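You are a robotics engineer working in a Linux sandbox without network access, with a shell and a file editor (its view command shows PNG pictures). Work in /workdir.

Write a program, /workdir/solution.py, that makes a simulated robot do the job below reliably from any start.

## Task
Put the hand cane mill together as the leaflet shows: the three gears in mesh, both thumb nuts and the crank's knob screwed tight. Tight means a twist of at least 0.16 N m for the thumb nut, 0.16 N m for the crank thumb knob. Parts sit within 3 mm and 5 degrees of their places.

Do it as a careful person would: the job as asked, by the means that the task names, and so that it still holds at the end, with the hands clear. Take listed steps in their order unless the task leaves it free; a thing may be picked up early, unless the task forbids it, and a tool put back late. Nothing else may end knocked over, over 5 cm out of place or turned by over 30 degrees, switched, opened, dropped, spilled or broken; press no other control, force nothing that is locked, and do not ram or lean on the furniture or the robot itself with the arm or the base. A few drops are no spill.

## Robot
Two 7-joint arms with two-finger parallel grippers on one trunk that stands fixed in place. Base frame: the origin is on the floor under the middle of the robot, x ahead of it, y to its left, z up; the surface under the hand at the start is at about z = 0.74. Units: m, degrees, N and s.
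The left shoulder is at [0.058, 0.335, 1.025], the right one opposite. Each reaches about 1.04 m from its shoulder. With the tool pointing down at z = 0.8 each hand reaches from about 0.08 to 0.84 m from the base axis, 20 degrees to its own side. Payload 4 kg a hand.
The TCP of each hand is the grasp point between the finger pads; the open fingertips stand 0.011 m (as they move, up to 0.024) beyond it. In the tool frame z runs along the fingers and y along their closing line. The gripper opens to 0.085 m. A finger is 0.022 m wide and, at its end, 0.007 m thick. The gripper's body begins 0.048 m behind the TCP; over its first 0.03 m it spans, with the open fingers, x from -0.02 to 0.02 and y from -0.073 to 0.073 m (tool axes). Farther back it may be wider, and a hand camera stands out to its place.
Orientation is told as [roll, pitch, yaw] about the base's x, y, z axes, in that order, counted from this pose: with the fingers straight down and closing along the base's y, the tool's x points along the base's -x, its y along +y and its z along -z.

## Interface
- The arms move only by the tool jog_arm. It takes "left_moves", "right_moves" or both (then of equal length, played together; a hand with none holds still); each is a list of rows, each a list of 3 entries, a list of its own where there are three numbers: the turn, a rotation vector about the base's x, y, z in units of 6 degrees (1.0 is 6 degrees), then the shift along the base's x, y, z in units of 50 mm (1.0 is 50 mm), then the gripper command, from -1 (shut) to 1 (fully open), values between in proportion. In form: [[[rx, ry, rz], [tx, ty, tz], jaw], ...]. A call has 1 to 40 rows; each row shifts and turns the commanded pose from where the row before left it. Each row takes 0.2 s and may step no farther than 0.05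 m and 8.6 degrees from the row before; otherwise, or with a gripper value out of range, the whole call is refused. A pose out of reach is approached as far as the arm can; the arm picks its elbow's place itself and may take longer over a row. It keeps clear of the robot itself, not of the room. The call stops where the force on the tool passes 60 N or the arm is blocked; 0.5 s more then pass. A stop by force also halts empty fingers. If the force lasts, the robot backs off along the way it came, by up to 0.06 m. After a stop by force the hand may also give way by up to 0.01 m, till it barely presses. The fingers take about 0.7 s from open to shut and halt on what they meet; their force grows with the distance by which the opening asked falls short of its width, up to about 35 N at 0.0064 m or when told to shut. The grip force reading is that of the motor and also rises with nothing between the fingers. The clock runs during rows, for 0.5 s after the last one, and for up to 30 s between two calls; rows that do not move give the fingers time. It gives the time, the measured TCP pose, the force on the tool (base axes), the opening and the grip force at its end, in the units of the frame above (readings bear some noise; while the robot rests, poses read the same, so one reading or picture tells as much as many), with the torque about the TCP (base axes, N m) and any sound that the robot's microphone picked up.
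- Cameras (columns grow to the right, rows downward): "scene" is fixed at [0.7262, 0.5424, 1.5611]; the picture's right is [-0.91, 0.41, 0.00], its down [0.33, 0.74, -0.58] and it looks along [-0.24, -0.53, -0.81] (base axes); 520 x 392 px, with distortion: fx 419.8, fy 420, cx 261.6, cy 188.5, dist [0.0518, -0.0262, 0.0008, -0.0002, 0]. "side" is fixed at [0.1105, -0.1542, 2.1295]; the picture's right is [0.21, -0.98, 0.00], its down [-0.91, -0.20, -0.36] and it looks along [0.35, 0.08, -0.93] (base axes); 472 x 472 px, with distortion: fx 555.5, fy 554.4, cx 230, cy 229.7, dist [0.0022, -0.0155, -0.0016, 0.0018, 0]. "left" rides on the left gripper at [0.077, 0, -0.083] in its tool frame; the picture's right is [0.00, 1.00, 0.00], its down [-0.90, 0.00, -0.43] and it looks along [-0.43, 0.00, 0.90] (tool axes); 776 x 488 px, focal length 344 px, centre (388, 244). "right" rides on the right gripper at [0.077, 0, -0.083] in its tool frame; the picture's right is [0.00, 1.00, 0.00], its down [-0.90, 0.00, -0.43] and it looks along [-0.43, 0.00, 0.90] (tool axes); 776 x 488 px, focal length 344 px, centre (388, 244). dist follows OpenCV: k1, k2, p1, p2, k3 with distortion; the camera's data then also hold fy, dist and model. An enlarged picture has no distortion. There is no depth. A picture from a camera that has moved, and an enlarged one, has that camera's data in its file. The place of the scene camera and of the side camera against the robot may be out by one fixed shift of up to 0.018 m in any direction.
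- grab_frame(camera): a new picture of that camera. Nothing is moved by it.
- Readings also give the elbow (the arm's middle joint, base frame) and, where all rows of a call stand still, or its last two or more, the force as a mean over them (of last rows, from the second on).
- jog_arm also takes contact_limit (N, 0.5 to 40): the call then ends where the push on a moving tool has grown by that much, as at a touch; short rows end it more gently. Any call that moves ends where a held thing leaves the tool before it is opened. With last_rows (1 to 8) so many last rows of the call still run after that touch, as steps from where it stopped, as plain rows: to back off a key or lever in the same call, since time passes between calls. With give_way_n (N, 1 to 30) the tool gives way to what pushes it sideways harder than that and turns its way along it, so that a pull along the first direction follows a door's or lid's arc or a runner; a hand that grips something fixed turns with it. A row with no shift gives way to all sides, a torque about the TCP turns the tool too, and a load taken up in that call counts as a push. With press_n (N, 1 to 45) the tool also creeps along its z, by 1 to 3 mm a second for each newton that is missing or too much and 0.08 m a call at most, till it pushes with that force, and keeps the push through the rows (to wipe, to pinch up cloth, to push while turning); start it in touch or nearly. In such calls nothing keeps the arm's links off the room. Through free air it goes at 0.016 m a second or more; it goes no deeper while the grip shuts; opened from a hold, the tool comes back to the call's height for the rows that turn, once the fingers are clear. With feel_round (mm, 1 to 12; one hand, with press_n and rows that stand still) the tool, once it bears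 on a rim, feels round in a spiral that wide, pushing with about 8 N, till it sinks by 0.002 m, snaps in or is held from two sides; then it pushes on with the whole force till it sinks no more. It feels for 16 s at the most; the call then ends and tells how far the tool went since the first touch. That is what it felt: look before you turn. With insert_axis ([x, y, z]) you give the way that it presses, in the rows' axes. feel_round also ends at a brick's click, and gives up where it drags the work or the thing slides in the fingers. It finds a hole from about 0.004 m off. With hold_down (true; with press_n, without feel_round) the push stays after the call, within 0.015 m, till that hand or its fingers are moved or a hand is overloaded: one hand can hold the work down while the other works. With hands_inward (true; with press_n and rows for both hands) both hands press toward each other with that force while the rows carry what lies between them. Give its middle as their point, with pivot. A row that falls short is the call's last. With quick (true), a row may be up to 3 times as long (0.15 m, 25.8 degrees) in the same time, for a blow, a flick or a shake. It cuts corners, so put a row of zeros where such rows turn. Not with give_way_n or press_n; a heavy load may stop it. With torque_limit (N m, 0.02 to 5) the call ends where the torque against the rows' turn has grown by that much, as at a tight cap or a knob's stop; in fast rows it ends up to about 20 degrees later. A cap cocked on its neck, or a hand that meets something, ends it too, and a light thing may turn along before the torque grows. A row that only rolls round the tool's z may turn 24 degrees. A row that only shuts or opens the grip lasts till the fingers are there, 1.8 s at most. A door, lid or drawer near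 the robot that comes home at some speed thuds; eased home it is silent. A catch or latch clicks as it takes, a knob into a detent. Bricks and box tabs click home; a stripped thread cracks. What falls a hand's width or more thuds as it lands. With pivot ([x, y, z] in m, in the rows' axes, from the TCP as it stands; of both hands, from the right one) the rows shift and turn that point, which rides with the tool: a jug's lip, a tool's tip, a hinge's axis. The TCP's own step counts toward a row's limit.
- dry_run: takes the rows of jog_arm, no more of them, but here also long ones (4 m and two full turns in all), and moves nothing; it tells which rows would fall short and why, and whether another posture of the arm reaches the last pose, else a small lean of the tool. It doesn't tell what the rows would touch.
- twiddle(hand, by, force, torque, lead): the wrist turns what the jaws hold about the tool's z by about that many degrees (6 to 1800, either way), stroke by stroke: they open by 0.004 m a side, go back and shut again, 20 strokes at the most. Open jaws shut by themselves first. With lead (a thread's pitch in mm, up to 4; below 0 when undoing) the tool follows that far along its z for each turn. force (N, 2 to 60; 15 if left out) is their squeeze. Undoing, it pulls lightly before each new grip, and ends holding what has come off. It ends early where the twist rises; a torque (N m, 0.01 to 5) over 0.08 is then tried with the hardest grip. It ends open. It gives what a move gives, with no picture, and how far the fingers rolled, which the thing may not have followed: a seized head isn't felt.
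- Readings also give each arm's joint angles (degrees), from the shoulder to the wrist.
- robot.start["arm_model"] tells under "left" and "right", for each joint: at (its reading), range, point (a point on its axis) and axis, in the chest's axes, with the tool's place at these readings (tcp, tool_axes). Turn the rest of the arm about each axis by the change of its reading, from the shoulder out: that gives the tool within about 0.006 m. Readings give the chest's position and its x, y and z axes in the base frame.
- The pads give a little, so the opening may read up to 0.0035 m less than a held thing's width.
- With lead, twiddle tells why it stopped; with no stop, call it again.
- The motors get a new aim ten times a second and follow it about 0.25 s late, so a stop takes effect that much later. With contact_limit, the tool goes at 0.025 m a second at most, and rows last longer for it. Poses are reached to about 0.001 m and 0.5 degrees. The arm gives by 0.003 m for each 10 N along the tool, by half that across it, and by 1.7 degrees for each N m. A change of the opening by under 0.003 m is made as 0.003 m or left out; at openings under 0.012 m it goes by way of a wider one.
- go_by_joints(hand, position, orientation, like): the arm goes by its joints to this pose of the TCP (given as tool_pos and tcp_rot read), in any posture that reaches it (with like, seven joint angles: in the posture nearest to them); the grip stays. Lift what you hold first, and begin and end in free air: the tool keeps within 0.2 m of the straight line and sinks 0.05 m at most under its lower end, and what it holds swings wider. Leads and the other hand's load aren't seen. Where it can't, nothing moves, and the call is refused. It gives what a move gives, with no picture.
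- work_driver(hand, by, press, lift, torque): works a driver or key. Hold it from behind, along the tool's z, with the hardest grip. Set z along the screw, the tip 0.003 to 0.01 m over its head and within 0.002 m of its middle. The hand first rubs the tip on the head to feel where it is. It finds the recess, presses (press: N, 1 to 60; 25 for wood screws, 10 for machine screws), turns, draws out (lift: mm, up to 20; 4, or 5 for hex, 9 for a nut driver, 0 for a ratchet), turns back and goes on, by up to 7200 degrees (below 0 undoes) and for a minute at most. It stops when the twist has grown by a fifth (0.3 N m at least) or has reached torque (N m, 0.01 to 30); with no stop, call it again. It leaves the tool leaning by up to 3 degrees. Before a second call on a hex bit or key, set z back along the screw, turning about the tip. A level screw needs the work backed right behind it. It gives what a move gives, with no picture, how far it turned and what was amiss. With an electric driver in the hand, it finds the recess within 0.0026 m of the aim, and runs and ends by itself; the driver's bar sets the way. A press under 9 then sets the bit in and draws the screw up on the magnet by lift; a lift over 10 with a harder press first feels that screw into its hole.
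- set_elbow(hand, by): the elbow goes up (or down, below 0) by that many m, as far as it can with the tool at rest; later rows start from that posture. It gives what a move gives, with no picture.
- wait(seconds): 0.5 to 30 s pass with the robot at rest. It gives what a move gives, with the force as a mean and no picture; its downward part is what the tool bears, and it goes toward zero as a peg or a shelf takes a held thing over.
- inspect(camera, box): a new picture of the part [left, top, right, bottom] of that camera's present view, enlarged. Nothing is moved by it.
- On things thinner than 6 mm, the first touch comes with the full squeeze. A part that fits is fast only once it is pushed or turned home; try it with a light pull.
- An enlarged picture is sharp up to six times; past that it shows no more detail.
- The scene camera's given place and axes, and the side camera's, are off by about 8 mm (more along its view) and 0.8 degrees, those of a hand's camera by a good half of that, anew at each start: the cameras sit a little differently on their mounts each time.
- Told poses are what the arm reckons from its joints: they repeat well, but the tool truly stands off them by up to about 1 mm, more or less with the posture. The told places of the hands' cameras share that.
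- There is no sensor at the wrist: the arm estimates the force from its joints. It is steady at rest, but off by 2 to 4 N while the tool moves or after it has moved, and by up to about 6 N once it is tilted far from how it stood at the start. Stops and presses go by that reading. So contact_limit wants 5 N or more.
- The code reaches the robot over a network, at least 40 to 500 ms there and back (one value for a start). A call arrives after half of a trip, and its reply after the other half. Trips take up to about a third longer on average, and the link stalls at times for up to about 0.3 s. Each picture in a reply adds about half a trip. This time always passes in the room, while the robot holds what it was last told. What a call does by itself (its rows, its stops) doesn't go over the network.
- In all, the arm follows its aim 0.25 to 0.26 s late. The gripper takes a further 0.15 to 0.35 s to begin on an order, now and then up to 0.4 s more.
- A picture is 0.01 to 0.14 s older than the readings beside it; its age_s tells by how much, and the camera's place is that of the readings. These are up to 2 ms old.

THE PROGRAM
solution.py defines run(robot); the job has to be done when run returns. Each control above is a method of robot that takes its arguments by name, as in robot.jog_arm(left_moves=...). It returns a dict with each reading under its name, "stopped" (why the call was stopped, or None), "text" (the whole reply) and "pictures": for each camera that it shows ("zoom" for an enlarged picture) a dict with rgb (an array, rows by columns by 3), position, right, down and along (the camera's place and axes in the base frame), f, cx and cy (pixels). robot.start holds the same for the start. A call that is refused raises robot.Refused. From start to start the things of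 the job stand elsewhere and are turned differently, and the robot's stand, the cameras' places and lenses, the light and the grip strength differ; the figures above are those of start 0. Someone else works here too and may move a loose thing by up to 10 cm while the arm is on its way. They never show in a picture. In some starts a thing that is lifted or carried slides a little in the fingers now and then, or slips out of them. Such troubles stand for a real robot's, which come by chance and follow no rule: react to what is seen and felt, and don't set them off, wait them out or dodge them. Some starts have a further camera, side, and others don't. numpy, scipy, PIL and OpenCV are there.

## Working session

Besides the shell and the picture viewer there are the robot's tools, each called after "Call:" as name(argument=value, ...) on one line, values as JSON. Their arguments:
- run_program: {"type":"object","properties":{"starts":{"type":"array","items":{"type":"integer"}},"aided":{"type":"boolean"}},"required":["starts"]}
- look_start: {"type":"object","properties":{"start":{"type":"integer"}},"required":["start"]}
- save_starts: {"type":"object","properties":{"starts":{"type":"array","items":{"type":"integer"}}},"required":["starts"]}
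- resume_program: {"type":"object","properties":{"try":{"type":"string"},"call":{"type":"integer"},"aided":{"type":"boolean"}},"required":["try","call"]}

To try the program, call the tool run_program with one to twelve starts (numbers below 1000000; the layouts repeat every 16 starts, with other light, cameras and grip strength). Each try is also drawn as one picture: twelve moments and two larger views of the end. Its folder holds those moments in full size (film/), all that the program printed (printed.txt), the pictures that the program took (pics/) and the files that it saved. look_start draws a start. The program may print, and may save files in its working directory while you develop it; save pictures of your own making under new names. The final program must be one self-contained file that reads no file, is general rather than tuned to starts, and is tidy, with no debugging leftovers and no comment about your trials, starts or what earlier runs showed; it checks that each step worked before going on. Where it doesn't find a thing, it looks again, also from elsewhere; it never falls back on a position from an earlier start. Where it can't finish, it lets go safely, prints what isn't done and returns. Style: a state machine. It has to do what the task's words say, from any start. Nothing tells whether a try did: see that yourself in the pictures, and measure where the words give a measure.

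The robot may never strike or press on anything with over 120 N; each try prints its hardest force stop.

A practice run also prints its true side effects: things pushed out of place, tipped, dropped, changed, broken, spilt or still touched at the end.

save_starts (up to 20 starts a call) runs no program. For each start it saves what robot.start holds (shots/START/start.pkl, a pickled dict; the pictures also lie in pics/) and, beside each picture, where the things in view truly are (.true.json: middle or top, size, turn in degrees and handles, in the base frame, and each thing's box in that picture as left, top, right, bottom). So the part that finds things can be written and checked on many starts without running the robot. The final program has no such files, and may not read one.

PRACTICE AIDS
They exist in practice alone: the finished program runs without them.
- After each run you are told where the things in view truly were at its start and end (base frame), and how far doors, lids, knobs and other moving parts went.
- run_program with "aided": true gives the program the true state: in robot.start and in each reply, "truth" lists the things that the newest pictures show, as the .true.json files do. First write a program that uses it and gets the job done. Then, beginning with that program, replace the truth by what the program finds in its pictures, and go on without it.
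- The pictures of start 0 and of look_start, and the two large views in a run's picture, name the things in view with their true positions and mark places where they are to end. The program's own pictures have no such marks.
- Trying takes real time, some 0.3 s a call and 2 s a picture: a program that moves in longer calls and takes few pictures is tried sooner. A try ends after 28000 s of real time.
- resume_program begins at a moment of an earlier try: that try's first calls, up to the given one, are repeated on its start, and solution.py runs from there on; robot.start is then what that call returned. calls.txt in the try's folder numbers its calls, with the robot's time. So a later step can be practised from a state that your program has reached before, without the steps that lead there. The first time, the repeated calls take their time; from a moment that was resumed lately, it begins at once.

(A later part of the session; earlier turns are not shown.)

View /workdir/runs/024_start133/film.png

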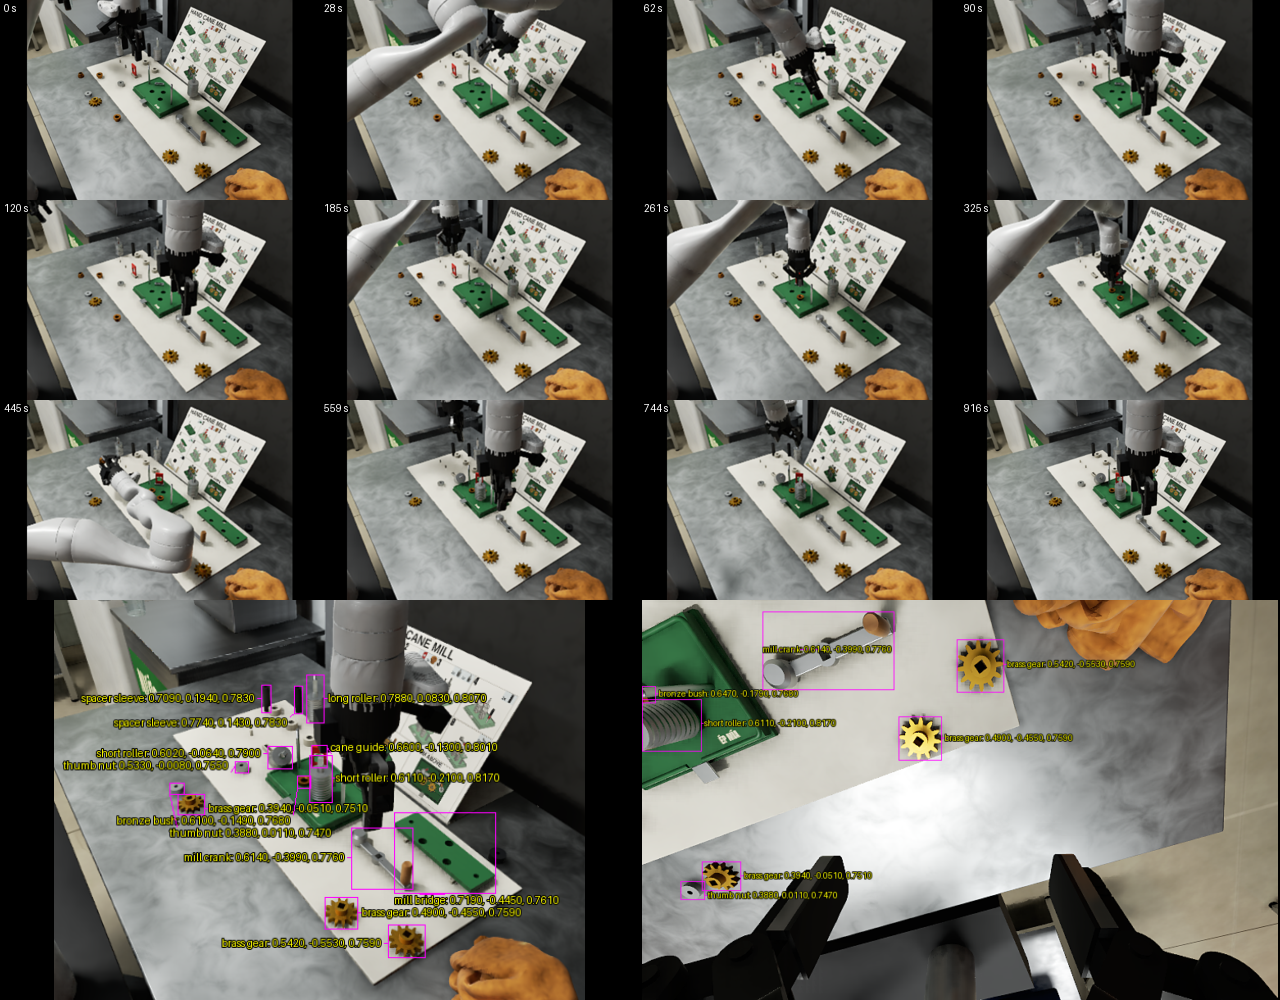

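View /workdir/runs/024_start139/film.png

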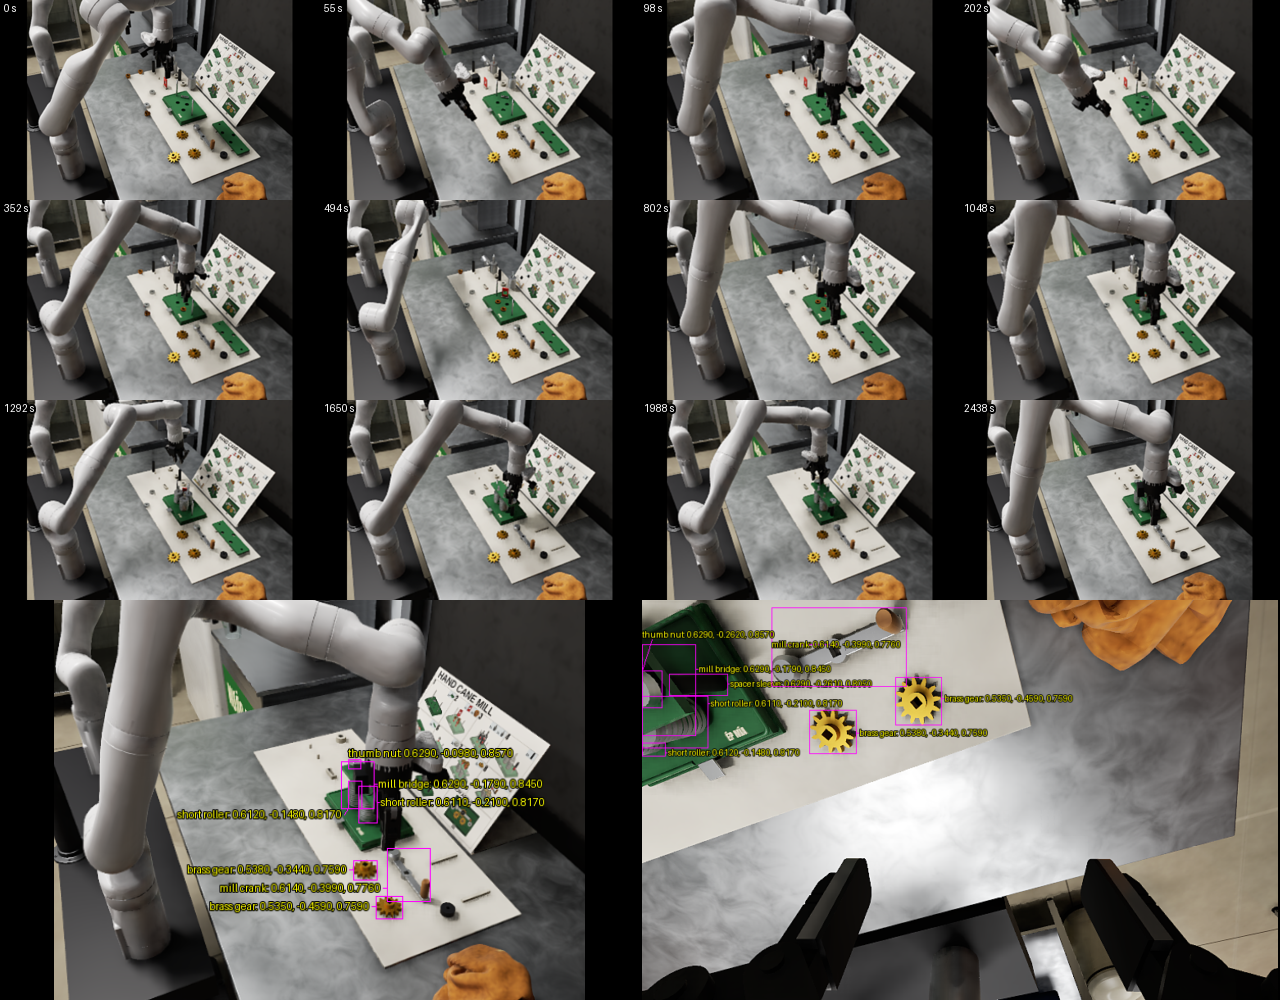

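```bash
cd /workdir; cat src/46_looking.py src/48_finding.py src/50_survey.py
```

```text
# ---------------------------------------------------------------- looking at a part closely

RESTING = stiffness((4, 4, 0.3), (0.15, 0.15, 10))
OFFERED = stiffness(2, (1, 1, 3))


def refit(part, view, others, offered):
    """The pose of a part that lies about or is held out by the other hand, near where it is thought to be."""
    spins = (0, -4, 4, -8, 8) if part.kind.period else (0,)
    known, across = (OFFERED, view.camera.p - part.middle) if offered else (RESTING, UP)
    return align(part.shape, [part.pose.spun(spin) for spin in spins], [view.tinted(part.kind.looks.edge_tint)],
                 6 * MM, known, 3, others, across)


def refit_square(roller, shift, view, others):
    """A seated roller's pose, by the square end of its shaft."""
    shape, known = SQUARES[roller.kind], stiffness((0.6, 0.6, 0.4), (0.1, 0.1, 10))
    fits = [fit_pose(shape, roller.pose.shifted(shift).spun(spin), [view], known, 1.0, others)
            for spin in range(0, 90, 10)]
    return max(fits, key=lambda fit: fit.support)


def refit_held(part, tool, view):
    """The pose of a part between the pads: as it was, unless the picture shows that it slid or swung."""
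    view, closing = view.tinted(part.kind.looks.edge_tint), tool.R[:, 1]
    across = unit(np.cross(closing, part.pose.axis + 0.1 * tool.axis))
    axes = np.column_stack([across, closing, np.cross(across, closing)])
    pinch, skew = tool((0, 0, 0.01)), angle_between(closing, part.pose.axis) - 90
    righted = [part.pose.turned(turn(across, -share * skew), pinch) for share in (0.5, 1) if 2 < abs(skew) < 15]
    same = max((fit_pose(part.shape, pose, [view], stiffness((0.5, 0.3, 0.5), (0.3, 0.5, 1.5), axes), 0.6)
                for pose in [part.pose, *righted]), key=lambda fit: fit.support)
    poses = [part.pose.turned(turn(closing, swing), pinch) for swing in range(-24, 25, 2)]
    shifts = grid_shifts(12 * MM, MM) @ axes[:, [0, 2, 1]].T
    edges = EdgeMap(view, np.linalg.norm(part.middle - view.camera.p), 0.5 * MM)
    fits = [fit_pose(part.shape, pose, [view], stiffness((2, 0.5, 2), (1, 3, 5), axes), 1.0)
            for _, pose in best_placings([edges], part.shape, poses, shifts, 3, 2 * MM)]
    moved = max(fits, key=lambda fit: fit.support)
    DEV.log('   held same', same.support, same.count, (same.pose.p - part.pose.p) @ tool.R * 1000, rotvec(same.pose.R @ part.pose.R.T) @ tool.R, 'moved', moved.support, moved.count, (moved.pose.p - part.pose.p) @ tool.R * 1000, rotvec(moved.pose.R @ part.pose.R.T) @ tool.R)  #DEV
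    return moved if moved.support > same.support + 0.08 else same


def sitting(scene, part, seat, entry, views):
    """How the part sits on the mill: in its seat, unless the views clearly show it higher."""
    mill, others, aligned = scene.mill(), scene.occluders(part), []
    for view in views:
        fit = fit_pose(mill, scene.base, [view], stiffness((0.8, 0.8, 0.5), 0.03), 1.2, [(part.shape, seat)])
        aligned.append(view.shifted(scene.base.p - fit.pose.p).tinted(part.kind.looks.edge_tint))
    known = stiffness((0.4, 0.4, 0.8), (0.7, 0.7, 5))
    home, *higher = [fit_pose(part.shape, seat.raised(height * MM), aligned, known, 1.0, others)
                     for height in np.arange(0, min(entry, 24) + 3, 3)]
    best = max(higher, key=lambda fit: fit.support)
    DEV.log('sitting', home.support, home.count, (home.pose.p - seat.p) * 1000, 'yaw', home.pose.yaw, 'higher', best.support, (best.pose.p - seat.p) * 1000); [DEV.show('check', v, [(part.shape, home.pose)], others) for v in aligned]  #DEV
    return best if best.support > 1.12 * home.support + 0.02 else home

# ---------------------------------------------------------------- finding the parts

LOOSE = stiffness((4, 4, 2), (5, 5, 10))
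MOST_OVERLAP = 4 * MM
Finding = collections.namedtuple("Finding", "score evidence kind pose")


def resting(shape, R):
    """The shape turned by R, with its lowest point level with the origin and its middle above it."""
    return Pose((*(-R @ shape.middle)[:2], -(shape.skin @ R[2]).min()), R)


@functools.lru_cache(maxsize=None)
def attitudes(kind, tilt):
    """The part resting at this tilt in all headings."""
    shape, step = kind.shape, np.degrees(3.5 * MM / kind.shape.radius)
    if tilt % 180:
        headings = np.linspace(0, 360, int(360 * np.sin(np.radians(tilt)) ** 0.5 / step), endpoint=False)
        turns = [turn_z(a) @ turn((1, 0, 0), tilt) @ turn_z(b) for a in headings for b in kind.looks.spins]
    else:
        spins = np.arange(0, kind.period, step) if kind.period > 90 else kind.looks.spins
        turns = [turn((1, 0, 0), tilt) @ turn_z(spin) for spin in spins]
    return [resting(shape, R) for R in turns]


def footings(scene, top, step, slack, near=None):
    """A grid of the places on a top that are within slack of lying open, all or those near = (spot, radius)."""
    x, y = np.meshgrid(np.arange(*top.x, step / MM), np.arange(*top.y, step / MM))
    spots = scene.base(np.column_stack([x.ravel(), y.ravel(), np.full(x.size, top.z)]) * MM)
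    if near:
        spots = spots[np.linalg.norm((spots - near[0])[:, :2], axis=1) < near[1]]
    probes = [(0, 0, 3 * MM)] + [(*turn_z(a)[0, :2] * slack, 3 * MM) for a in range(0, 360, 90)]
    return spots[np.any([scene.depth(spots + probe, scene.fixed[:3]) < 0 for probe in probes], 0)]


def likely_poses(scene, kind, maps, tilts, step, near):
    """Poses in which the part's edges and colour roughly agree with the pictures, with their scores."""
    found = []
    for top in scene.tops():
        grid = footings(scene, top, step, 0.7 * kind.shape.radius, near)
        for tilt in tilts if len(grid) else ():
            poses = attitudes(kind, tilt)
            rise = poses[0](kind.shape.middle)
            seeing = np.array([m.lookup(m.free, grid + rise) for m in maps])
            blobs = sum(m.lookup(m.blobs(kind.looks.tint), grid + rise) / 100 for m in maps)
            likely = np.flatnonzero(blobs > 0.45 * np.maximum(seeing.sum(0), 1))
            likely = likely[scene.depth(grid[likely] + rise, scene.things()) < 0]
            tiles = np.floor((grid[likely, :2] - (near[0][:2] - near[1] if near else 0)) / 0.06) @ (1, 1000)
            for tile in np.unique(tiles):
                members = likely[tiles == tile]
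                centre = grid[members].mean(0)
                watching = [m for m, share in zip(maps, seeing[:, members].mean(1)) if share > 0.3]
                watching.sort(key=lambda m: np.linalg.norm(m.view.camera.p - centre))
                found += best_placings(watching[:5], kind.shape, [pose.shifted(centre) for pose in poses],
                                       grid[members] - centre, 2, 3 * step)
    return sorted(found, key=lambda entry: -entry[0])


def colour_share(kind, pose, views, others):
    P, matches = pose(kind.shape.flesh), [np.zeros(1)]
    for view in views:
        u, v = view.project(P[view.shows(P, others)]).round().astype(int).T
        matches.append(kind.looks.tint.match(view.hsv[v, u]))
    return float(np.concatenate(matches).mean())


def at_rest(scene, kind, pose):
    """The pose made exact, if it is nearly one in which the part lies on a level top."""
    tilt = min(kind.looks.rests, key=lambda rest: abs(rest - pose.tilt))
    if abs(tilt - pose.tilt) > np.degrees(1.5 * MM / kind.shape.radius) + 1:
        return None
    axis = unit(pose.axis * [1, 1, 0]) * np.sin(np.radians(tilt)) + UP * np.cos(np.radians(tilt))
    pose = pose.turned(shortest_turn(pose.axis, axis), pose(kind.shape.middle))
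    bottom = pose(kind.shape.skin)[:, 2].min() - scene.base.p[2]
    gap = min((top.z * MM - bottom for top in scene.tops()), key=abs)
    return pose.raised(gap) if abs(gap) < 3 * MM else None


def judge(scene, kind, pose, views, end_mm):
    """Fit a likely pose closely, and rate it by its edges, its colour and the room that it has."""
    others, middle = scene.occluders(), pose(kind.shape.middle)
    views = sorted((view for view in views if view.shows(pose(kind.shape.flesh)).mean() > 0.3),
                   key=lambda view: np.linalg.norm(view.camera.p - middle))[:5]
    edges = [view.tinted(kind.looks.edge_tint) for view in views]
    fit = fit_pose(kind.shape, pose, edges, LOOSE, 2.0, others, end_mm=end_mm)
    rest = at_rest(scene, kind, fit.pose)
    if rest:
        fit = fit_pose(kind.shape, rest, edges, RESTING, 0.8, others, end_mm=end_mm)
    score = (max(fit.support - (0 if rest else 0.03), 0) * min(1, 0.4 + colour_share(kind, fit.pose, views, others))
             * min(1, 0.4 + 0.3 * sum(view.shows(fit.pose(kind.shape.flesh), others).mean() for view in views))
             * min(1, fit.count / 60) * np.interp(scene.overlap(kind, fit.pose), (MM, MOST_OVERLAP), (1, 0.5), right=0))
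    return Finding(score, (score - 0.2) * fit.count, kind, fit.pose)


def findings(scene, kind, maps, tilts, step, count, near=None, end_mm=0.5):
    """The likeliest few poses, several to a place, fitted closely."""
    chosen = []
    for _, pose in likely_poses(scene, kind, maps, tilts, step, near):
        middle = pose(kind.shape.middle)
        rivals = [other for other in chosen if np.linalg.norm(other(kind.shape.middle) - middle) < 20 * MM]
        if len(chosen) < count and len(rivals) < (count if near and near[1] < FAR else 3):
            chosen.append(pose)
    return [judge(scene, kind, pose, [m.view for m in maps], end_mm) for pose in chosen]


def find_leaflet(scene, views):
    """The leaflet on its stand behind the board; where it doesn't show, all that room counts as taken."""
    maps = [EdgeMap(view, 0.33, 2.5 * MM) for view in views]
    found = []
    for corner, x, y in itertools.product(LEAFLET_CORNERS, (188, 252, 316), range(-128, 129, 64)):
        poses = [scene.base @ at_mm(x, y, TABLE_TOP.z, yaw) for yaw in range(-36, 37, 2)]
        found += best_placings(maps, corner, poses, grid_shifts(32 * MM, 4 * MM), 3, 12 * MM)
    fits = [fit_pose(LEAFLET, pose, views, stiffness((5, 5, 0.3), (0.1, 0.1, 2)), 5, end_mm=0.8)
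            for _, pose in sorted(found, key=lambda entry: -entry[0])[:16]]
    fit = max(fits, key=lambda fit: fit.support)
    DEV.log('leaflet', fit.support, scene.base.local(fit.pose.p) * 1000, fit.pose.yaw)  #DEV
    return Thing(LEAFLET, fit.pose, 5) if fit.support > 0.45 else Thing(BACKGROUND, scene.base, 5)


def find_cloths(scene, views):
    """Boxes round the orange patches on the table that are too large for a part."""
    x, y = np.meshgrid(np.arange(*TABLE_TOP.x, 5), np.arange(TABLE_TOP.y[0] - 100, TABLE_TOP.y[1], 5))
    grid = np.column_stack([x.ravel(), y.ravel(), np.full(x.size, TABLE_TOP.z + 15)])
    P, votes, seeing = scene.base(grid * MM), np.zeros(len(grid)), np.zeros(len(grid))
    for view in views:
        seen = view.shows(P)
        u, v = view.project(P[seen]).round().astype(int).T
        votes[seen] += ORANGE.match(view.hsv[v, u])
        seeing += seen
    mask = (votes > 0.5 * np.maximum(seeing, 1)).reshape(x.shape).astype(np.uint8)
    mask = cv2.morphologyEx(cv2.morphologyEx(mask, cv2.MORPH_CLOSE, np.ones((3, 3))), cv2.MORPH_OPEN, np.ones((7, 7)))
    count, labels = cv2.connectedComponents(mask)
    cloths = []
    for patch in (grid[labels.ravel() == label, :2] for label in range(1, count)):
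        if len(patch) * 5 * 5 > 80 * 80:
            middle, (length, width), yaw = cv2.minAreaRect(patch.astype(np.float32))
            shape = box_shape((-length / 2, length / 2), (-width / 2, width / 2), (0, 50))
            cloths.append(Thing(shape, scene.base @ at_mm(*middle, TABLE_TOP.z, yaw), 1))
            DEV.log('cloth', np.array(middle), length, width, yaw)  #DEV
    return cloths


def sort_rollers(scene, views):
    """Call that one of the loose rollers long which the long shape suits best."""
    def gain(part):
        rest = scene.without(part)
        return np.diff([judge(rest, kind, part.pose, views, 0.5).evidence for kind in (SHORT_ROLLER, LONG_ROLLER)])[0]

    for long in scene.loose(LONG_ROLLER):
        long.trade_kinds(max([long] + scene.loose(SHORT_ROLLER), key=gain))


def find_parts(scene, views, near=None):
    """Add those of the missing parts that show in the views."""
    def doubted(finding):
        middle = finding.pose(finding.kind.shape.middle)
        refuted = sum(np.linalg.norm(part.middle - middle) < 8 * MM for part in scene.vacated)
        return finding._replace(score=finding.score * 0.75 ** refuted)

    maps = [EdgeMap(view, view.camera.p[2] - TABLE_HEIGHT, 1.4 * MM) for view in views]
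    for family, leaning in itertools.product(FAMILIES, (False, True)):
        found = []
        for kind in filter(scene.missing, family):
            tilts = kind.looks.leans if leaning else kind.looks.rests
            step = 4 * MM if kind.shape.radius > 50 * MM else 3 * MM
            found += findings(scene, kind, maps, tilts, step, 3 * scene.missing(kind) + 5, near)
        DEV.log('  search', family[0].name, leaning, sorted((round(f.score, 2) for f in found), reverse=True)[:12]) if found else 0  #DEV
        for score, _, kind, pose in sorted(map(doubted, found), key=lambda finding: -finding.score):
            if score > 0.27 and scene.missing(kind) and scene.overlap(kind, pose) < MOST_OVERLAP:
                scene.parts.append(Part(kind, pose))
                DEV.log('found', kind.name, score, pose(kind.shape.middle) * 1000, 'tilt', pose.tilt)  #DEV
                scene.parts[-1].score = score  #DEV
    sort_rollers(scene, views)


def forget_absent(scene, views):
    """Forget the loose parts that the views should show but don't, and tell whether there were any."""
    absent = []
    for part in scene.loose(*KINDS):
        others = scene.occluders(part)
        clear = [view for view in views if view.shows(part.pose(part.shape.flesh), others).mean() > 0.8
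                 and np.linalg.norm(view.camera.p - part.middle) < 0.45]
        if len(clear) > 1:
            edges = [view.tinted(part.kind.looks.edge_tint) for view in clear]
            fit = fit_pose(part.shape, part.pose, edges, stiffness(1.5, 2), 1.5, others, end_mm=0.5)
            if fit.support < 0.2 or colour_share(part.kind, fit.pose, clear, others) < 0.2:
                absent.append(part)
                DEV.log('absent', part.kind.name, part.middle * 1000, fit.support, colour_share(part.kind, fit.pose, clear, others))  #DEV
    for part in absent:
        scene.forget(part)
    return bool(absent)


def with_square(finding, kind, views, others):
    """The finding as a part of this kind, turned to where its square shows and rated by that square."""
    pose, known = finding.pose, stiffness(0.3, (0.1, 0.1, 0.3 if kind is GEAR else 8), finding.pose.R)
    fits = [fit_pose(SQUARES[kind], pose.spun(spin), views, known, 0.8, others)
            for spin in range(0, 90, 30 if kind is GEAR else 10)]
    best = max(fits, key=lambda fit: fit.support)
    DEV.log('   squares', kind.name, np.array([f.support for f in fits]))  #DEV
    return Finding(finding.score, best.support, kind, pose.spun(Pose(R=pose.R.T @ best.pose.R).yaw))


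def identify(scene, part, views):
    """What lies where the part is thought to be, and exactly how, by close views of that place."""
    scene, family = scene.without(part), next(family for family in FAMILIES if part.kind in family)
    maps = [EdgeMap(view, np.linalg.norm(view.camera.p - part.middle), 0.8 * MM) for view in views]
    near, found = (part.middle, (18 if part.kind in ROLLERS else 9) * MM), []
    for kind in family:
        for tilts in kind.looks.rests, kind.looks.leans:
            found += findings(scene, kind, maps, tilts, 1.8 * MM, 4, near, 0.2)
        found.append(judge(scene, kind, part.pose, views, 0.2))
    enough = 0.9 * max(finding.score for finding in found)
    best = max((finding for finding in found if finding.score >= enough), key=lambda finding: finding.evidence)
    DEV.log('   identify', ' | '.join('%s %.2f %.0f t%.0f' % (f.kind.name[0], f.score, f.evidence, f.pose.tilt) for f in sorted(found, key=lambda f: -f.score)[:7]))  #DEV
    if best.kind in SQUARES:
        best = max((with_square(best, kind, views, scene.occluders()) for kind in family),
                   key=lambda finding: finding.evidence + 0.04 * (finding.kind is part.kind))
    if best.kind is SLEEVE and dot(best.pose.axis, UP - 0.5 * unit(best.pose.p * [1, 1, 0])) < 0:
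        best = best._replace(pose=best.pose @ Pose(2 * SLEEVE.shape.middle, turn((1, 0, 0), 180)))
    return best
# ---------------------------------------------------------------- getting to know the room

TABLE_HEIGHT = 0.74
BASE_HEIGHT = 30 * MM
TALLEST_PART = 150 * MM


def parking_pose(arm):
    return Pose((0.48, 0.50 * arm.side, 1.03), turn_z(180 + 20 * arm.side) @ DOWN)


def park(scene, arm):
    if arm.pose.gap(parking_pose(arm))[0] > 0.03:
        travel(scene, arm, parking_pose(arm))
        DEV.log('parked', arm.name, arm.read('joint angles'))  #DEV
    if arm.folded:
        arm.unfold()


def go_to_best(scene, arm, tools, costs):
    """Take the cheapest of these tool poses that is free and can be reached."""
    if arm.folded:
        with contextlib.suppress(NoWay):
            park(scene, arm)
    costs = costs + arm.strain(tools) + 0.04 * angle_between(tools.R[..., 0], arm.pose.R[:, 0])
    things, failures = scene.things(arm.load) + [arm.other.body], 0
    for k in np.argsort(costs)[:min(np.isfinite(costs).sum(), 300)]:
        P = swept(arm.width, [tools[k]])
        if failures < 3 and all(thing.distance(P) > 22 * MM for thing in things):
            try:
                return travel(scene, arm, tools[k])
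            except NoWay:
                failures += 1
    raise NoWay(f"the {arm.name} camera finds no place to look from")


def look_down(scene, arm, spot, height=0.33):
    """A whole picture from about straight above a spot."""
    tools = viewpoints(arm, spot, (height, height + 0.05), (0, 15, 30))
    cameras = tools @ arm.eye
    go_to_best(scene, arm, tools, 2 * angle_between(cameras.axis, -UP) + 100 * (cameras.p[:, 2] - spot[2]))
    return arm.look()


def look_around(scene, arm, target, distances, leans, count, ignoring=None):
    """Come to one viewpoint after another, well apart and with the target in plain sight."""
    tools = viewpoints(arm, target, distances, leans)
    eyes = (tools @ arm.eye).p
    costs = 100 * np.linalg.norm(eyes - target, axis=1)
    for shape, pose in scene.occluders(ignoring):
        for offset in 12 * MM * np.array([(1, 0, 1), (-1, 0, 1), (0, 1, 1), (0, -1, 1)]):
            costs = costs + 15 * shape.hides(pose.local(eyes), pose.local(target + offset))
    for _ in range(count):
        go_to_best(scene, arm, tools, costs)
        yield
        costs = costs + 2 * np.maximum(40 - angle_between(eyes - target, arm.pose(arm.eye.p) - target), 0)


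def wary(scene):
    """The scene while parts are unaccounted for: nothing may come as low as the tallest of them."""
    scene = copy.copy(scene)
    scene.clutter = scene.clutter + [Thing(TABLE, scene.base.raised(TALLEST_PART), 5)]
    return scene


def unexplored(base):
    scene = Scene(base)
    scene.clutter = [Thing(BACKGROUND, base, 5)]
    return wary(scene)


def find_base(arms):
    """Look over the table until the base shows."""
    left, right = arms
    scene = unexplored(Pose((0.75, 0, TABLE_HEIGHT + BASE_HEIGHT)))
    for arm, x, y in ((right, 0.62, -0.17), (right, 0.70, -0.40), (left, 0.62, 0.20), (right, 0.40, -0.17)):
        park(scene, arm.other)
        view = look_down(scene, arm, np.array([x, y, TABLE_HEIGHT]), 0.42)
        poses = [Pose((x, y, scene.base.p[2]), turn_z(yaw)) for yaw in range(-180, 180, 3)]
        placings = best_placings([EdgeMap(view, 0.4, 2.5 * MM)], BASE, poses, grid_shifts(0.24, 0.005), 3, 0.03)
        fit = max((sight_base(view, pose) for _, pose in placings), key=lambda fit: fit.support)
        DEV.log('base', fit.support, fit.pose.p * 1000, fit.pose.yaw)  #DEV
        if fit.support > 0.4:
            return Pose((*fit.pose.p[:2], scene.base.p[2]), turn_z(fit.pose.yaw))
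    raise Trouble("the mill's base is nowhere to be seen")


def calibrate(scene, arm):
    """Learn how the hand's camera truly sits, and return the base as this arm has it."""
    arm.set_jaws(55)
    view = arm.look(arm.pose((0.011, 0, -0.004)), 0.034)
    pads = sight_pads(view, arm.pose, float(arm.read("gripper_width")) / MM)
    anchor = (view, pads.pose, arm.pose) if pads.support > 0.5 else None
    DEV.log('pads', arm.name, pads.support, arm.pose.local(pads.pose.p) * 1000)  #DEV
    arm.set_jaws(FULL_OPENING)
    target = scene.base.raised(0.02).p
    tools = viewpoints(arm, target, (0.28, 0.33), (0, 15, 30, 45), aside=-6)
    costs, sightings = 150 * np.linalg.norm(tools.p - target, axis=1), []
    for _ in range(6):
        go_to_best(scene, arm, tools, costs)
        view = arm.look(target, 0.115)
        fit = sight_base(view, scene.base)
        costs = costs + 1.5 * np.maximum(35 - angle_between(tools.axis, arm.pose.axis), 0)
        costs = costs + 0.3 * np.maximum(50 - angle_between(tools.R[..., 1], arm.pose.R[:, 1]), 0)
        if fit.support > 0.45:
            sightings.append((view, fit.pose))
        DEV.log('calib view', fit.support, fit.pose.p * 1000, fit.pose.yaw, fit.pose.tilt); DEV.show('calib', view, [(BASE, fit.pose)])  #DEV
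        if len(sightings) >= (3 if anchor else 5):
            base, discord = solve_mount(arm.mount, sightings, scene.base, anchor)
            DEV.log('calib', arm.name, 'mount', arm.mount.error.p * 1000, rotvec(arm.mount.error.R), 'base', base.p * 1000, base.yaw, 'discord', discord)  #DEV
            if discord < 3:
                return base
            arm.mount.error, sightings = Pose(), []
    raise Trouble(f"the {arm.name} camera can't be calibrated")


def survey(scene, arm, offset=0.0):
    """Pictures from above of this arm's side of the table."""
    views = []
    for k, y in enumerate((0, -0.22, -0.44) if arm.side < 0 else (0.22, 0.44)):
        for x in (-0.24, -0.04, 0.16)[::1 if k % 2 else -1]:
            views.append(look_down(scene, arm, scene.base((x - offset, y + offset, -BASE_HEIGHT))))
    return views
```

```bash
cd /workdir; cat src/40_scene.py src/34_calibration.py src/32_search.py; ls runs/024_start139/pics | head -12; cat runs/024_start139/pics/$(ls runs/024_start139/pics | grep json | sed -n 6p)
```

```text
# ---------------------------------------------------------------- what stands where

FAR = 30 * MM

Top = collections.namedtuple("Top", "z x y")
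TABLE_TOP = Top(-30, (-440, 340), (-560, 620))
BOARD_TOP = Top(-22, (-170, 149), (-400, 400))
RAIL_TOPS = Top(-14, (55, 125), (-329, -201))
BASE_TOP = Top(0, (-68, 68), (-104, 104))
BRIDGE_TOP = Top(80, (-29, 29), (-98, 98))


class Thing:
    """A shape at its place; the hands keep margin (mm) away from it."""

    def __init__(self, shape, pose, margin):
        self.shape, self.pose, self.margin = shape, pose, margin * MM

    @property
    def middle(self):
        return self.pose(self.shape.middle)

    def distance(self, P):
        """The least distance of the points from this thing, counted up to FAR."""
        hull = self.pose(self.shape.hull)
        P = P[P[:, 2] < hull[:, 2].max() + FAR]
        P = P[((P > hull.min(0) - FAR) & (P < hull.max(0) + FAR)).all(1)]
        return min(self.shape.distance(self.pose.local(P)).min(), FAR) if len(P) else FAR


class Part(Thing):
    def __init__(self, kind, pose):
        super().__init__(kind.shape, pose, kind.margin)
        self.kind, self.step, self.tight = kind, None, False

    def trade_kinds(self, other):
        self.kind, other.kind = other.kind, self.kind
        self.shape, other.shape = self.kind.shape, other.kind.shape


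def over_seat(part, seat):
    return np.hypot(*(part.pose.p - seat.p)[:2]) < 8 * MM and part.pose.tilt < 25


def crowding(P, things, least=1.0):
    """A cost for how near the points come to the things; infinite within that share of a thing's margin."""
    cost = 0.0
    for thing in things:
        margins = thing.distance(P) / thing.margin
        if margins < least:
            return np.inf
        cost += 4 * max(0.0, 3 - margins) ** 2 + 200 * max(0.0, 1 - margins)
    return cost


class Scene:
    """The base with its board and table, the parts, and whatever else is in the way."""

    def __init__(self, base):
        self.base = base
        self.table, self.board = Thing(TABLE, base, 0.7), Thing(BOARD, base, 0.7)
        self.fixed = [self.table, self.board, Thing(BASE, base, 1.0), Thing(FIXTURES, base, 1.0)]
        self.clutter, self.parts, self.vacated = [], [], []

    def things(self, *without):
        return [thing for thing in self.fixed + self.clutter + self.parts if thing not in without]

    def loose(self, *kinds):
        return [part for part in self.parts if part.kind in kinds and part.step is None]

    def forget(self, part):
        """Note that the part is not where it was thought to be."""
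        self.parts.remove(part)
        self.vacated.append(part)

    def seated(self):
        return [part for part in self.parts if part.step is not None]

    def seated_at(self, step):
        return next((part for part in self.parts if part.step is step), None)

    def roller_under(self, seat):
        rollers = [part for part in self.seated() if part.kind in ROLLERS]
        return min(rollers, key=lambda roller: np.linalg.norm(roller.pose.p - seat.p))

    def tops(self):
        """The level tops that a part can come to lie on, in the base's frame."""
        tops = [TABLE_TOP, BOARD_TOP, RAIL_TOPS, BASE_TOP]
        return tops + [BRIDGE_TOP for part in self.seated() if part.kind is BRIDGE]

    def depth(self, P, things):
        """How deep each point lies inside the things (below 0 outside them)."""
        return -np.min([thing.shape.distance(thing.pose.local(P)) for thing in things], 0)

    def overlap(self, kind, pose):
        """How deep a part in this pose would reach into anything else; infinite if its middle is taken."""
        solid = [thing for thing in self.things() if thing.shape is not FIXTURES]
        depth = self.depth(pose(np.vstack([kind.shape.middle, kind.shape.skin, kind.shape.flesh])), solid)
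        return depth.max() if depth[0] < 0 else np.inf

    def missing(self, kind):
        return kind.count - sum(part.kind is kind for part in self.parts)

    def without(self, part):
        scene = copy.copy(self)
        scene.parts = [other for other in self.parts if other is not part]
        return scene

    def mill(self):
        """The base with all that sits on it, in the base's frame."""
        return Assembly([(BASE, Pose())]
                        + [(part.shape, self.base.inverse() @ part.pose) for part in self.seated()])

    def occluders(self, *without):
        return [(thing.shape, thing.pose) for thing in self.things(self.table, self.board, *without)]


# ---------------------------------------------------------------- calibrating a hand's camera

def sight_base(view, guess, half_width=12 * MM):
    """The base as this one view has it, whatever the camera's error."""
    heights = [guess.raised(z * MM) for z in (0, -3, 3, -6, 6, -9, 9, -12, 12)]
    return align(BASE, heights, [view], half_width, stiffness(8, 1.5), count=4)


def sight_pads(view, tool, width):
    """The tool as its own camera has it, found by the pads."""
    pads, view.blockers = pad_faces_shape(width), []
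    ticks = np.arange(-14, 14.1) * MM
    shifts = np.array(list(itertools.product(ticks, ticks[3:-3], ticks))) @ tool.R.T
    placings = best_placings([EdgeMap(view, 0.1, 0.4 * MM)], pads, [tool], shifts, 6, 1.5 * MM)
    fits = [fit_pose(pads, pose, [view], stiffness(5, 0.02), 0.8, end_mm=0.12) for _, pose in placings]
    return max(fits, key=lambda fit: fit.support)


def solve_mount(mount, sightings, guess, pads=None):
    """Set the camera's error so that all views agree about the base and the pads.

    Returns the base and how badly they still disagree (about 1 when all is well).
    """
    relative = [(view.told, view.camera.inverse() @ pose) for view, pose in sightings]
    noise = np.repeat([0.5 * MM, np.radians(0.12)], 3)
    spread = np.repeat([5 * MM, np.radians(0.6)], 3)
    anchors = [(view.told, view.camera.local(seen.p), tool.p) for view, seen, tool in filter(None, [pads])]

    def unpack(x):
        return nudged(Pose(), x[:6]), Pose(x[6:9], turn_z(x[9]))

    def misses(x):
        error, base = unpack(x)
        gaps = [difference(told @ error @ seen, base) / noise for told, seen in relative]
        gaps += [((told @ error)(seen) - true) / (0.1 * MM) for told, seen, true in anchors]
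        return np.concatenate(gaps + [x[:6] / spread])

    start = np.concatenate([np.zeros(6), guess.p, [guess.yaw]])
    best = least_squares(misses, start, loss="soft_l1", x_scale="jac")
    mount.error, base = unpack(best.x)
    return base, np.sqrt(np.mean(best.fun[:-6] ** 2))


# ---------------------------------------------------------------- searching for shapes

BINS = 8
OUTLINE_POINTS = 64


def percent(shares):
    return np.round(100 * shares).astype(np.int8)


class EdgeMap:
    """A view at a coarse scale: how much (in percent) each pixel looks like an edge of each direction."""

    def __init__(self, view, depth, pixel=0.8 * MM):
        self.view = view
        scale = min(1.0, depth / view.f / pixel)
        size = np.round(view.size * scale).astype(int)
        small = cv2.resize(view.rgb, tuple(size), interpolation=cv2.INTER_AREA)
        self.f, self.centre = view.f * scale, (view.centre + 0.5) * scale - 0.5
        self.width, self.height = size
        tones = cv2.GaussianBlur(np.sqrt(small.astype(np.float32) + 12), (0, 0), 0.7)
        gx, gy = cv2.Sobel(tones, -1, 1, 0), cv2.Sobel(tones, -1, 0, 1)
        a, b = (gx * gx - gy * gy).sum(2), 2 * (gx * gy).sum(2)
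        power, heading = (a * a + b * b) ** 0.25, 0.5 * np.arctan2(b, a)
        grid = np.stack(np.meshgrid(np.arange(size[0]), np.arange(size[1])), -1)
        step = np.stack([np.cos(heading), np.sin(heading)], -1)
        ridge = (power >= sample(power, grid + step)) & (power >= sample(power, grid - step))
        clean = np.maximum(power - 2 * max(np.median(power), 0.3), 0)
        strength = (ridge * clean / (clean + 1.5)).astype(np.float32)
        if view.mask is not None:
            strength *= cv2.resize(view.mask, tuple(size), interpolation=cv2.INTER_AREA)
        self.free = self.free_of_blockers(scale, depth)
        self.maps = np.stack([percent(self.spread(strength, heading, k) * self.free) for k in range(BINS)])
        self.busy, self.coloured = percent(cv2.dilate(strength * self.free, np.ones((21, 21))) * self.free), {}

    @staticmethod
    def spread(strength, heading, k):
        off = np.abs(wrap(heading - k * np.pi / BINS, np.pi)) / (np.pi / BINS)
        near = strength * np.clip(1.7 - off, 0, 1).astype(np.float32)
        wide = np.maximum(0.85 * cv2.dilate(near, np.ones((3, 3))), 0.5 * cv2.dilate(near, np.ones((5, 5))))
        wide = np.maximum(near, wide)
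        return wide - 0.6 * cv2.GaussianBlur(wide, (0, 0), 7)

    def free_of_blockers(self, scale, depth):
        free = np.ones((self.height, self.width), np.uint8)
        for shape, pose in self.view.blockers:
            for solid in shape.solids:
                P = pose(solid.skin(10 * MM))
                ahead = self.view.camera.local(P)[:, 2]
                P = P[(ahead > 0.02) & (ahead < depth)]
                if len(P) > 3:
                    hull = cv2.convexHull(np.round(self.view.project(P) * scale).astype(np.int32))
                    cv2.fillConvexPoly(free, hull, 0)
        return cv2.erode(free, np.ones((5, 5)), borderValue=0)

    def blobs(self, tint):
        """Where something of this colour may be: near its pixels and near edges."""
        if tint not in self.coloured:
            colour = cv2.resize(tint.match(self.view.hsv), (self.width, self.height), interpolation=cv2.INTER_AREA)
            self.coloured[tint] = (cv2.dilate(colour, np.ones((9, 9))) * self.busy).astype(np.int8)
        return self.coloured[tint]

    def pixels(self, C):
        """Flat pixel indices for points in the camera's frame, clipped to the blank border."""
        zoom = np.float32(self.f) / np.maximum(C[2], np.float32(0.01))
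        u = np.clip(C[0] * zoom + np.float32(self.centre[0] + 0.5), 0, self.width - 1)
        v = np.clip(C[1] * zoom + np.float32(self.centre[1] + 0.5), 0, self.height - 1)
        return v.astype(np.int32) * self.width + u.astype(np.int32)

    def lookup(self, image, P):
        return image.ravel()[self.pixels(self.view.camera.local(P).T.astype(np.float32))]

    def score(self, shape, poses, shifts):
        """Mean edge response, and the share in view, for each pose moved by each shift."""
        camera = self.view.camera
        outlines = [outline(shape, pose.local(camera.p)) for pose in poses]
        P = camera.local(np.array([pose(points) for pose, (points, _) in zip(poses, outlines)]))
        T = np.array([tangents @ pose.R.T for pose, (_, tangents) in zip(poses, outlines)]) @ camera.R
        along = T[..., :2] - P[..., :2] / P[..., 2:] * T[..., 2:]
        bins = np.round(np.arctan2(along[..., 0], -along[..., 1]) * BINS / np.pi).astype(np.int32) % BINS
        P, shifts = P.astype(np.float32), (shifts @ camera.R).astype(np.float32)
        index = self.pixels([P[..., k, None] + shifts[:, k] for k in range(3)])
        share = self.free.ravel()[index].sum(1, np.int16) / OUTLINE_POINTS
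        index += bins[..., None] * (self.width * self.height)
        total = self.maps.ravel()[index].sum(1, np.int16) / (100 * OUTLINE_POINTS)
        return total / np.maximum(share, 0.6), share


def outline(shape, eye):
    """A fixed number of the edge points that show from about this viewpoint."""
    offset = eye - shape.middle
    key = tuple(np.round(unit(offset) * 7).astype(int)), int(round(2 * np.log2(np.linalg.norm(offset))))
    return outline_from(shape, *key)


@functools.lru_cache(maxsize=None)
def outline_from(shape, direction, octave):
    eye = shape.middle + unit(direction) * 2 ** (octave / 2)
    points, tangents = shape.edges(eye)
    seen = ~shape.hides(points, eye) & (np.abs((tangents * unit(eye - points)).sum(1)) < 0.96)
    seen = np.flatnonzero(seen) if seen.any() else np.arange(len(points))
    chosen = seen[np.linspace(0, len(seen) - 1, OUTLINE_POINTS).astype(int)]
    return points[chosen], tangents[chosen]


def grid_shifts(half_width, step):
    ticks = np.arange(-round(half_width / step), round(half_width / step) + 1) * step
    x, y = np.meshgrid(ticks, ticks)
    return np.column_stack([x.ravel(), y.ravel(), np.zeros(x.size)])


def joint_score(maps, shape, poses, shifts):
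    """The score over several views, those that fit best counting most; zero where none sees."""
    total = np.zeros((len(poses), len(shifts)))
    weight, best = total.copy(), total.copy()
    for edge_map in maps:
        score, share = edge_map.score(shape, poses, shifts)
        counts = np.clip(2.5 * share - 1, 0, 1)
        total += counts * score
        weight += counts
        best = np.maximum(best, counts * score)
    doubt = 0.3 if len(maps) > 1 else 1e-3
    return 0.75 * total / (weight + doubt) + 0.25 * best


def best_placings(maps, shape, poses, shifts, count=1, apart=6 * MM):
    """The best few of the shifted poses, no two of them alike, with their scores."""
    chunk = max(1, 6000 // len(shifts))
    score = np.vstack([joint_score(maps, shape, poses[k:k + chunk], shifts)
                       for k in range(0, len(poses), chunk)])
    probes = shape.skin[::max(1, len(shape.skin) // 12)]
    found = []
    for flat in np.argsort(-score, axis=None)[:60 * count]:
        i, j = np.unravel_index(flat, score.shape)
        pose = poses[i].shifted(shifts[j])
        if all(np.abs(pose(probes) - other(probes)).max() > apart for _, other in found):
            found.append((float(score[i, j]), pose))
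        if len(found) == count:
            break
    return found


def align(shape, poses, views, half_width, known, count=1, others=(), across=UP):
    """Search about the given poses, in the plane across a direction, and fit the best placings closely."""
    middle = poses[0](shape.middle)
    step = max(1.0 * MM, half_width / 14)
    maps = [EdgeMap(v, np.linalg.norm(middle - v.camera.p), 0.55 * step) for v in views]
    shifts = grid_shifts(half_width, step) @ shortest_turn(UP, across).T
    fits = [fit_pose(shape, pose, views, known, max(1.2, step / MM), others)
            for _, pose in best_placings(maps, shape, poses, shifts, count, 2.5 * step)]
    return max(fits, key=lambda fit: fit.support)


000_left.json
000_left.png
000_right.json
000_right.png
000_scene.json
000_scene.png
000_side.json
000_side.png
008_right.json
008_right.png
010_zoom.json
010_zoom.png
{"position": [0.6217, -0.1721, 1.1592], "right": [1.0, 0.0005, 0.0012], "down": [0.0005, -1.0, 0.0013], "along": [0.0012, -0.0013, -1.0], "f": 696.3, "cx": 377.8, "cy": 67.5, "age_s": 0.018}
```

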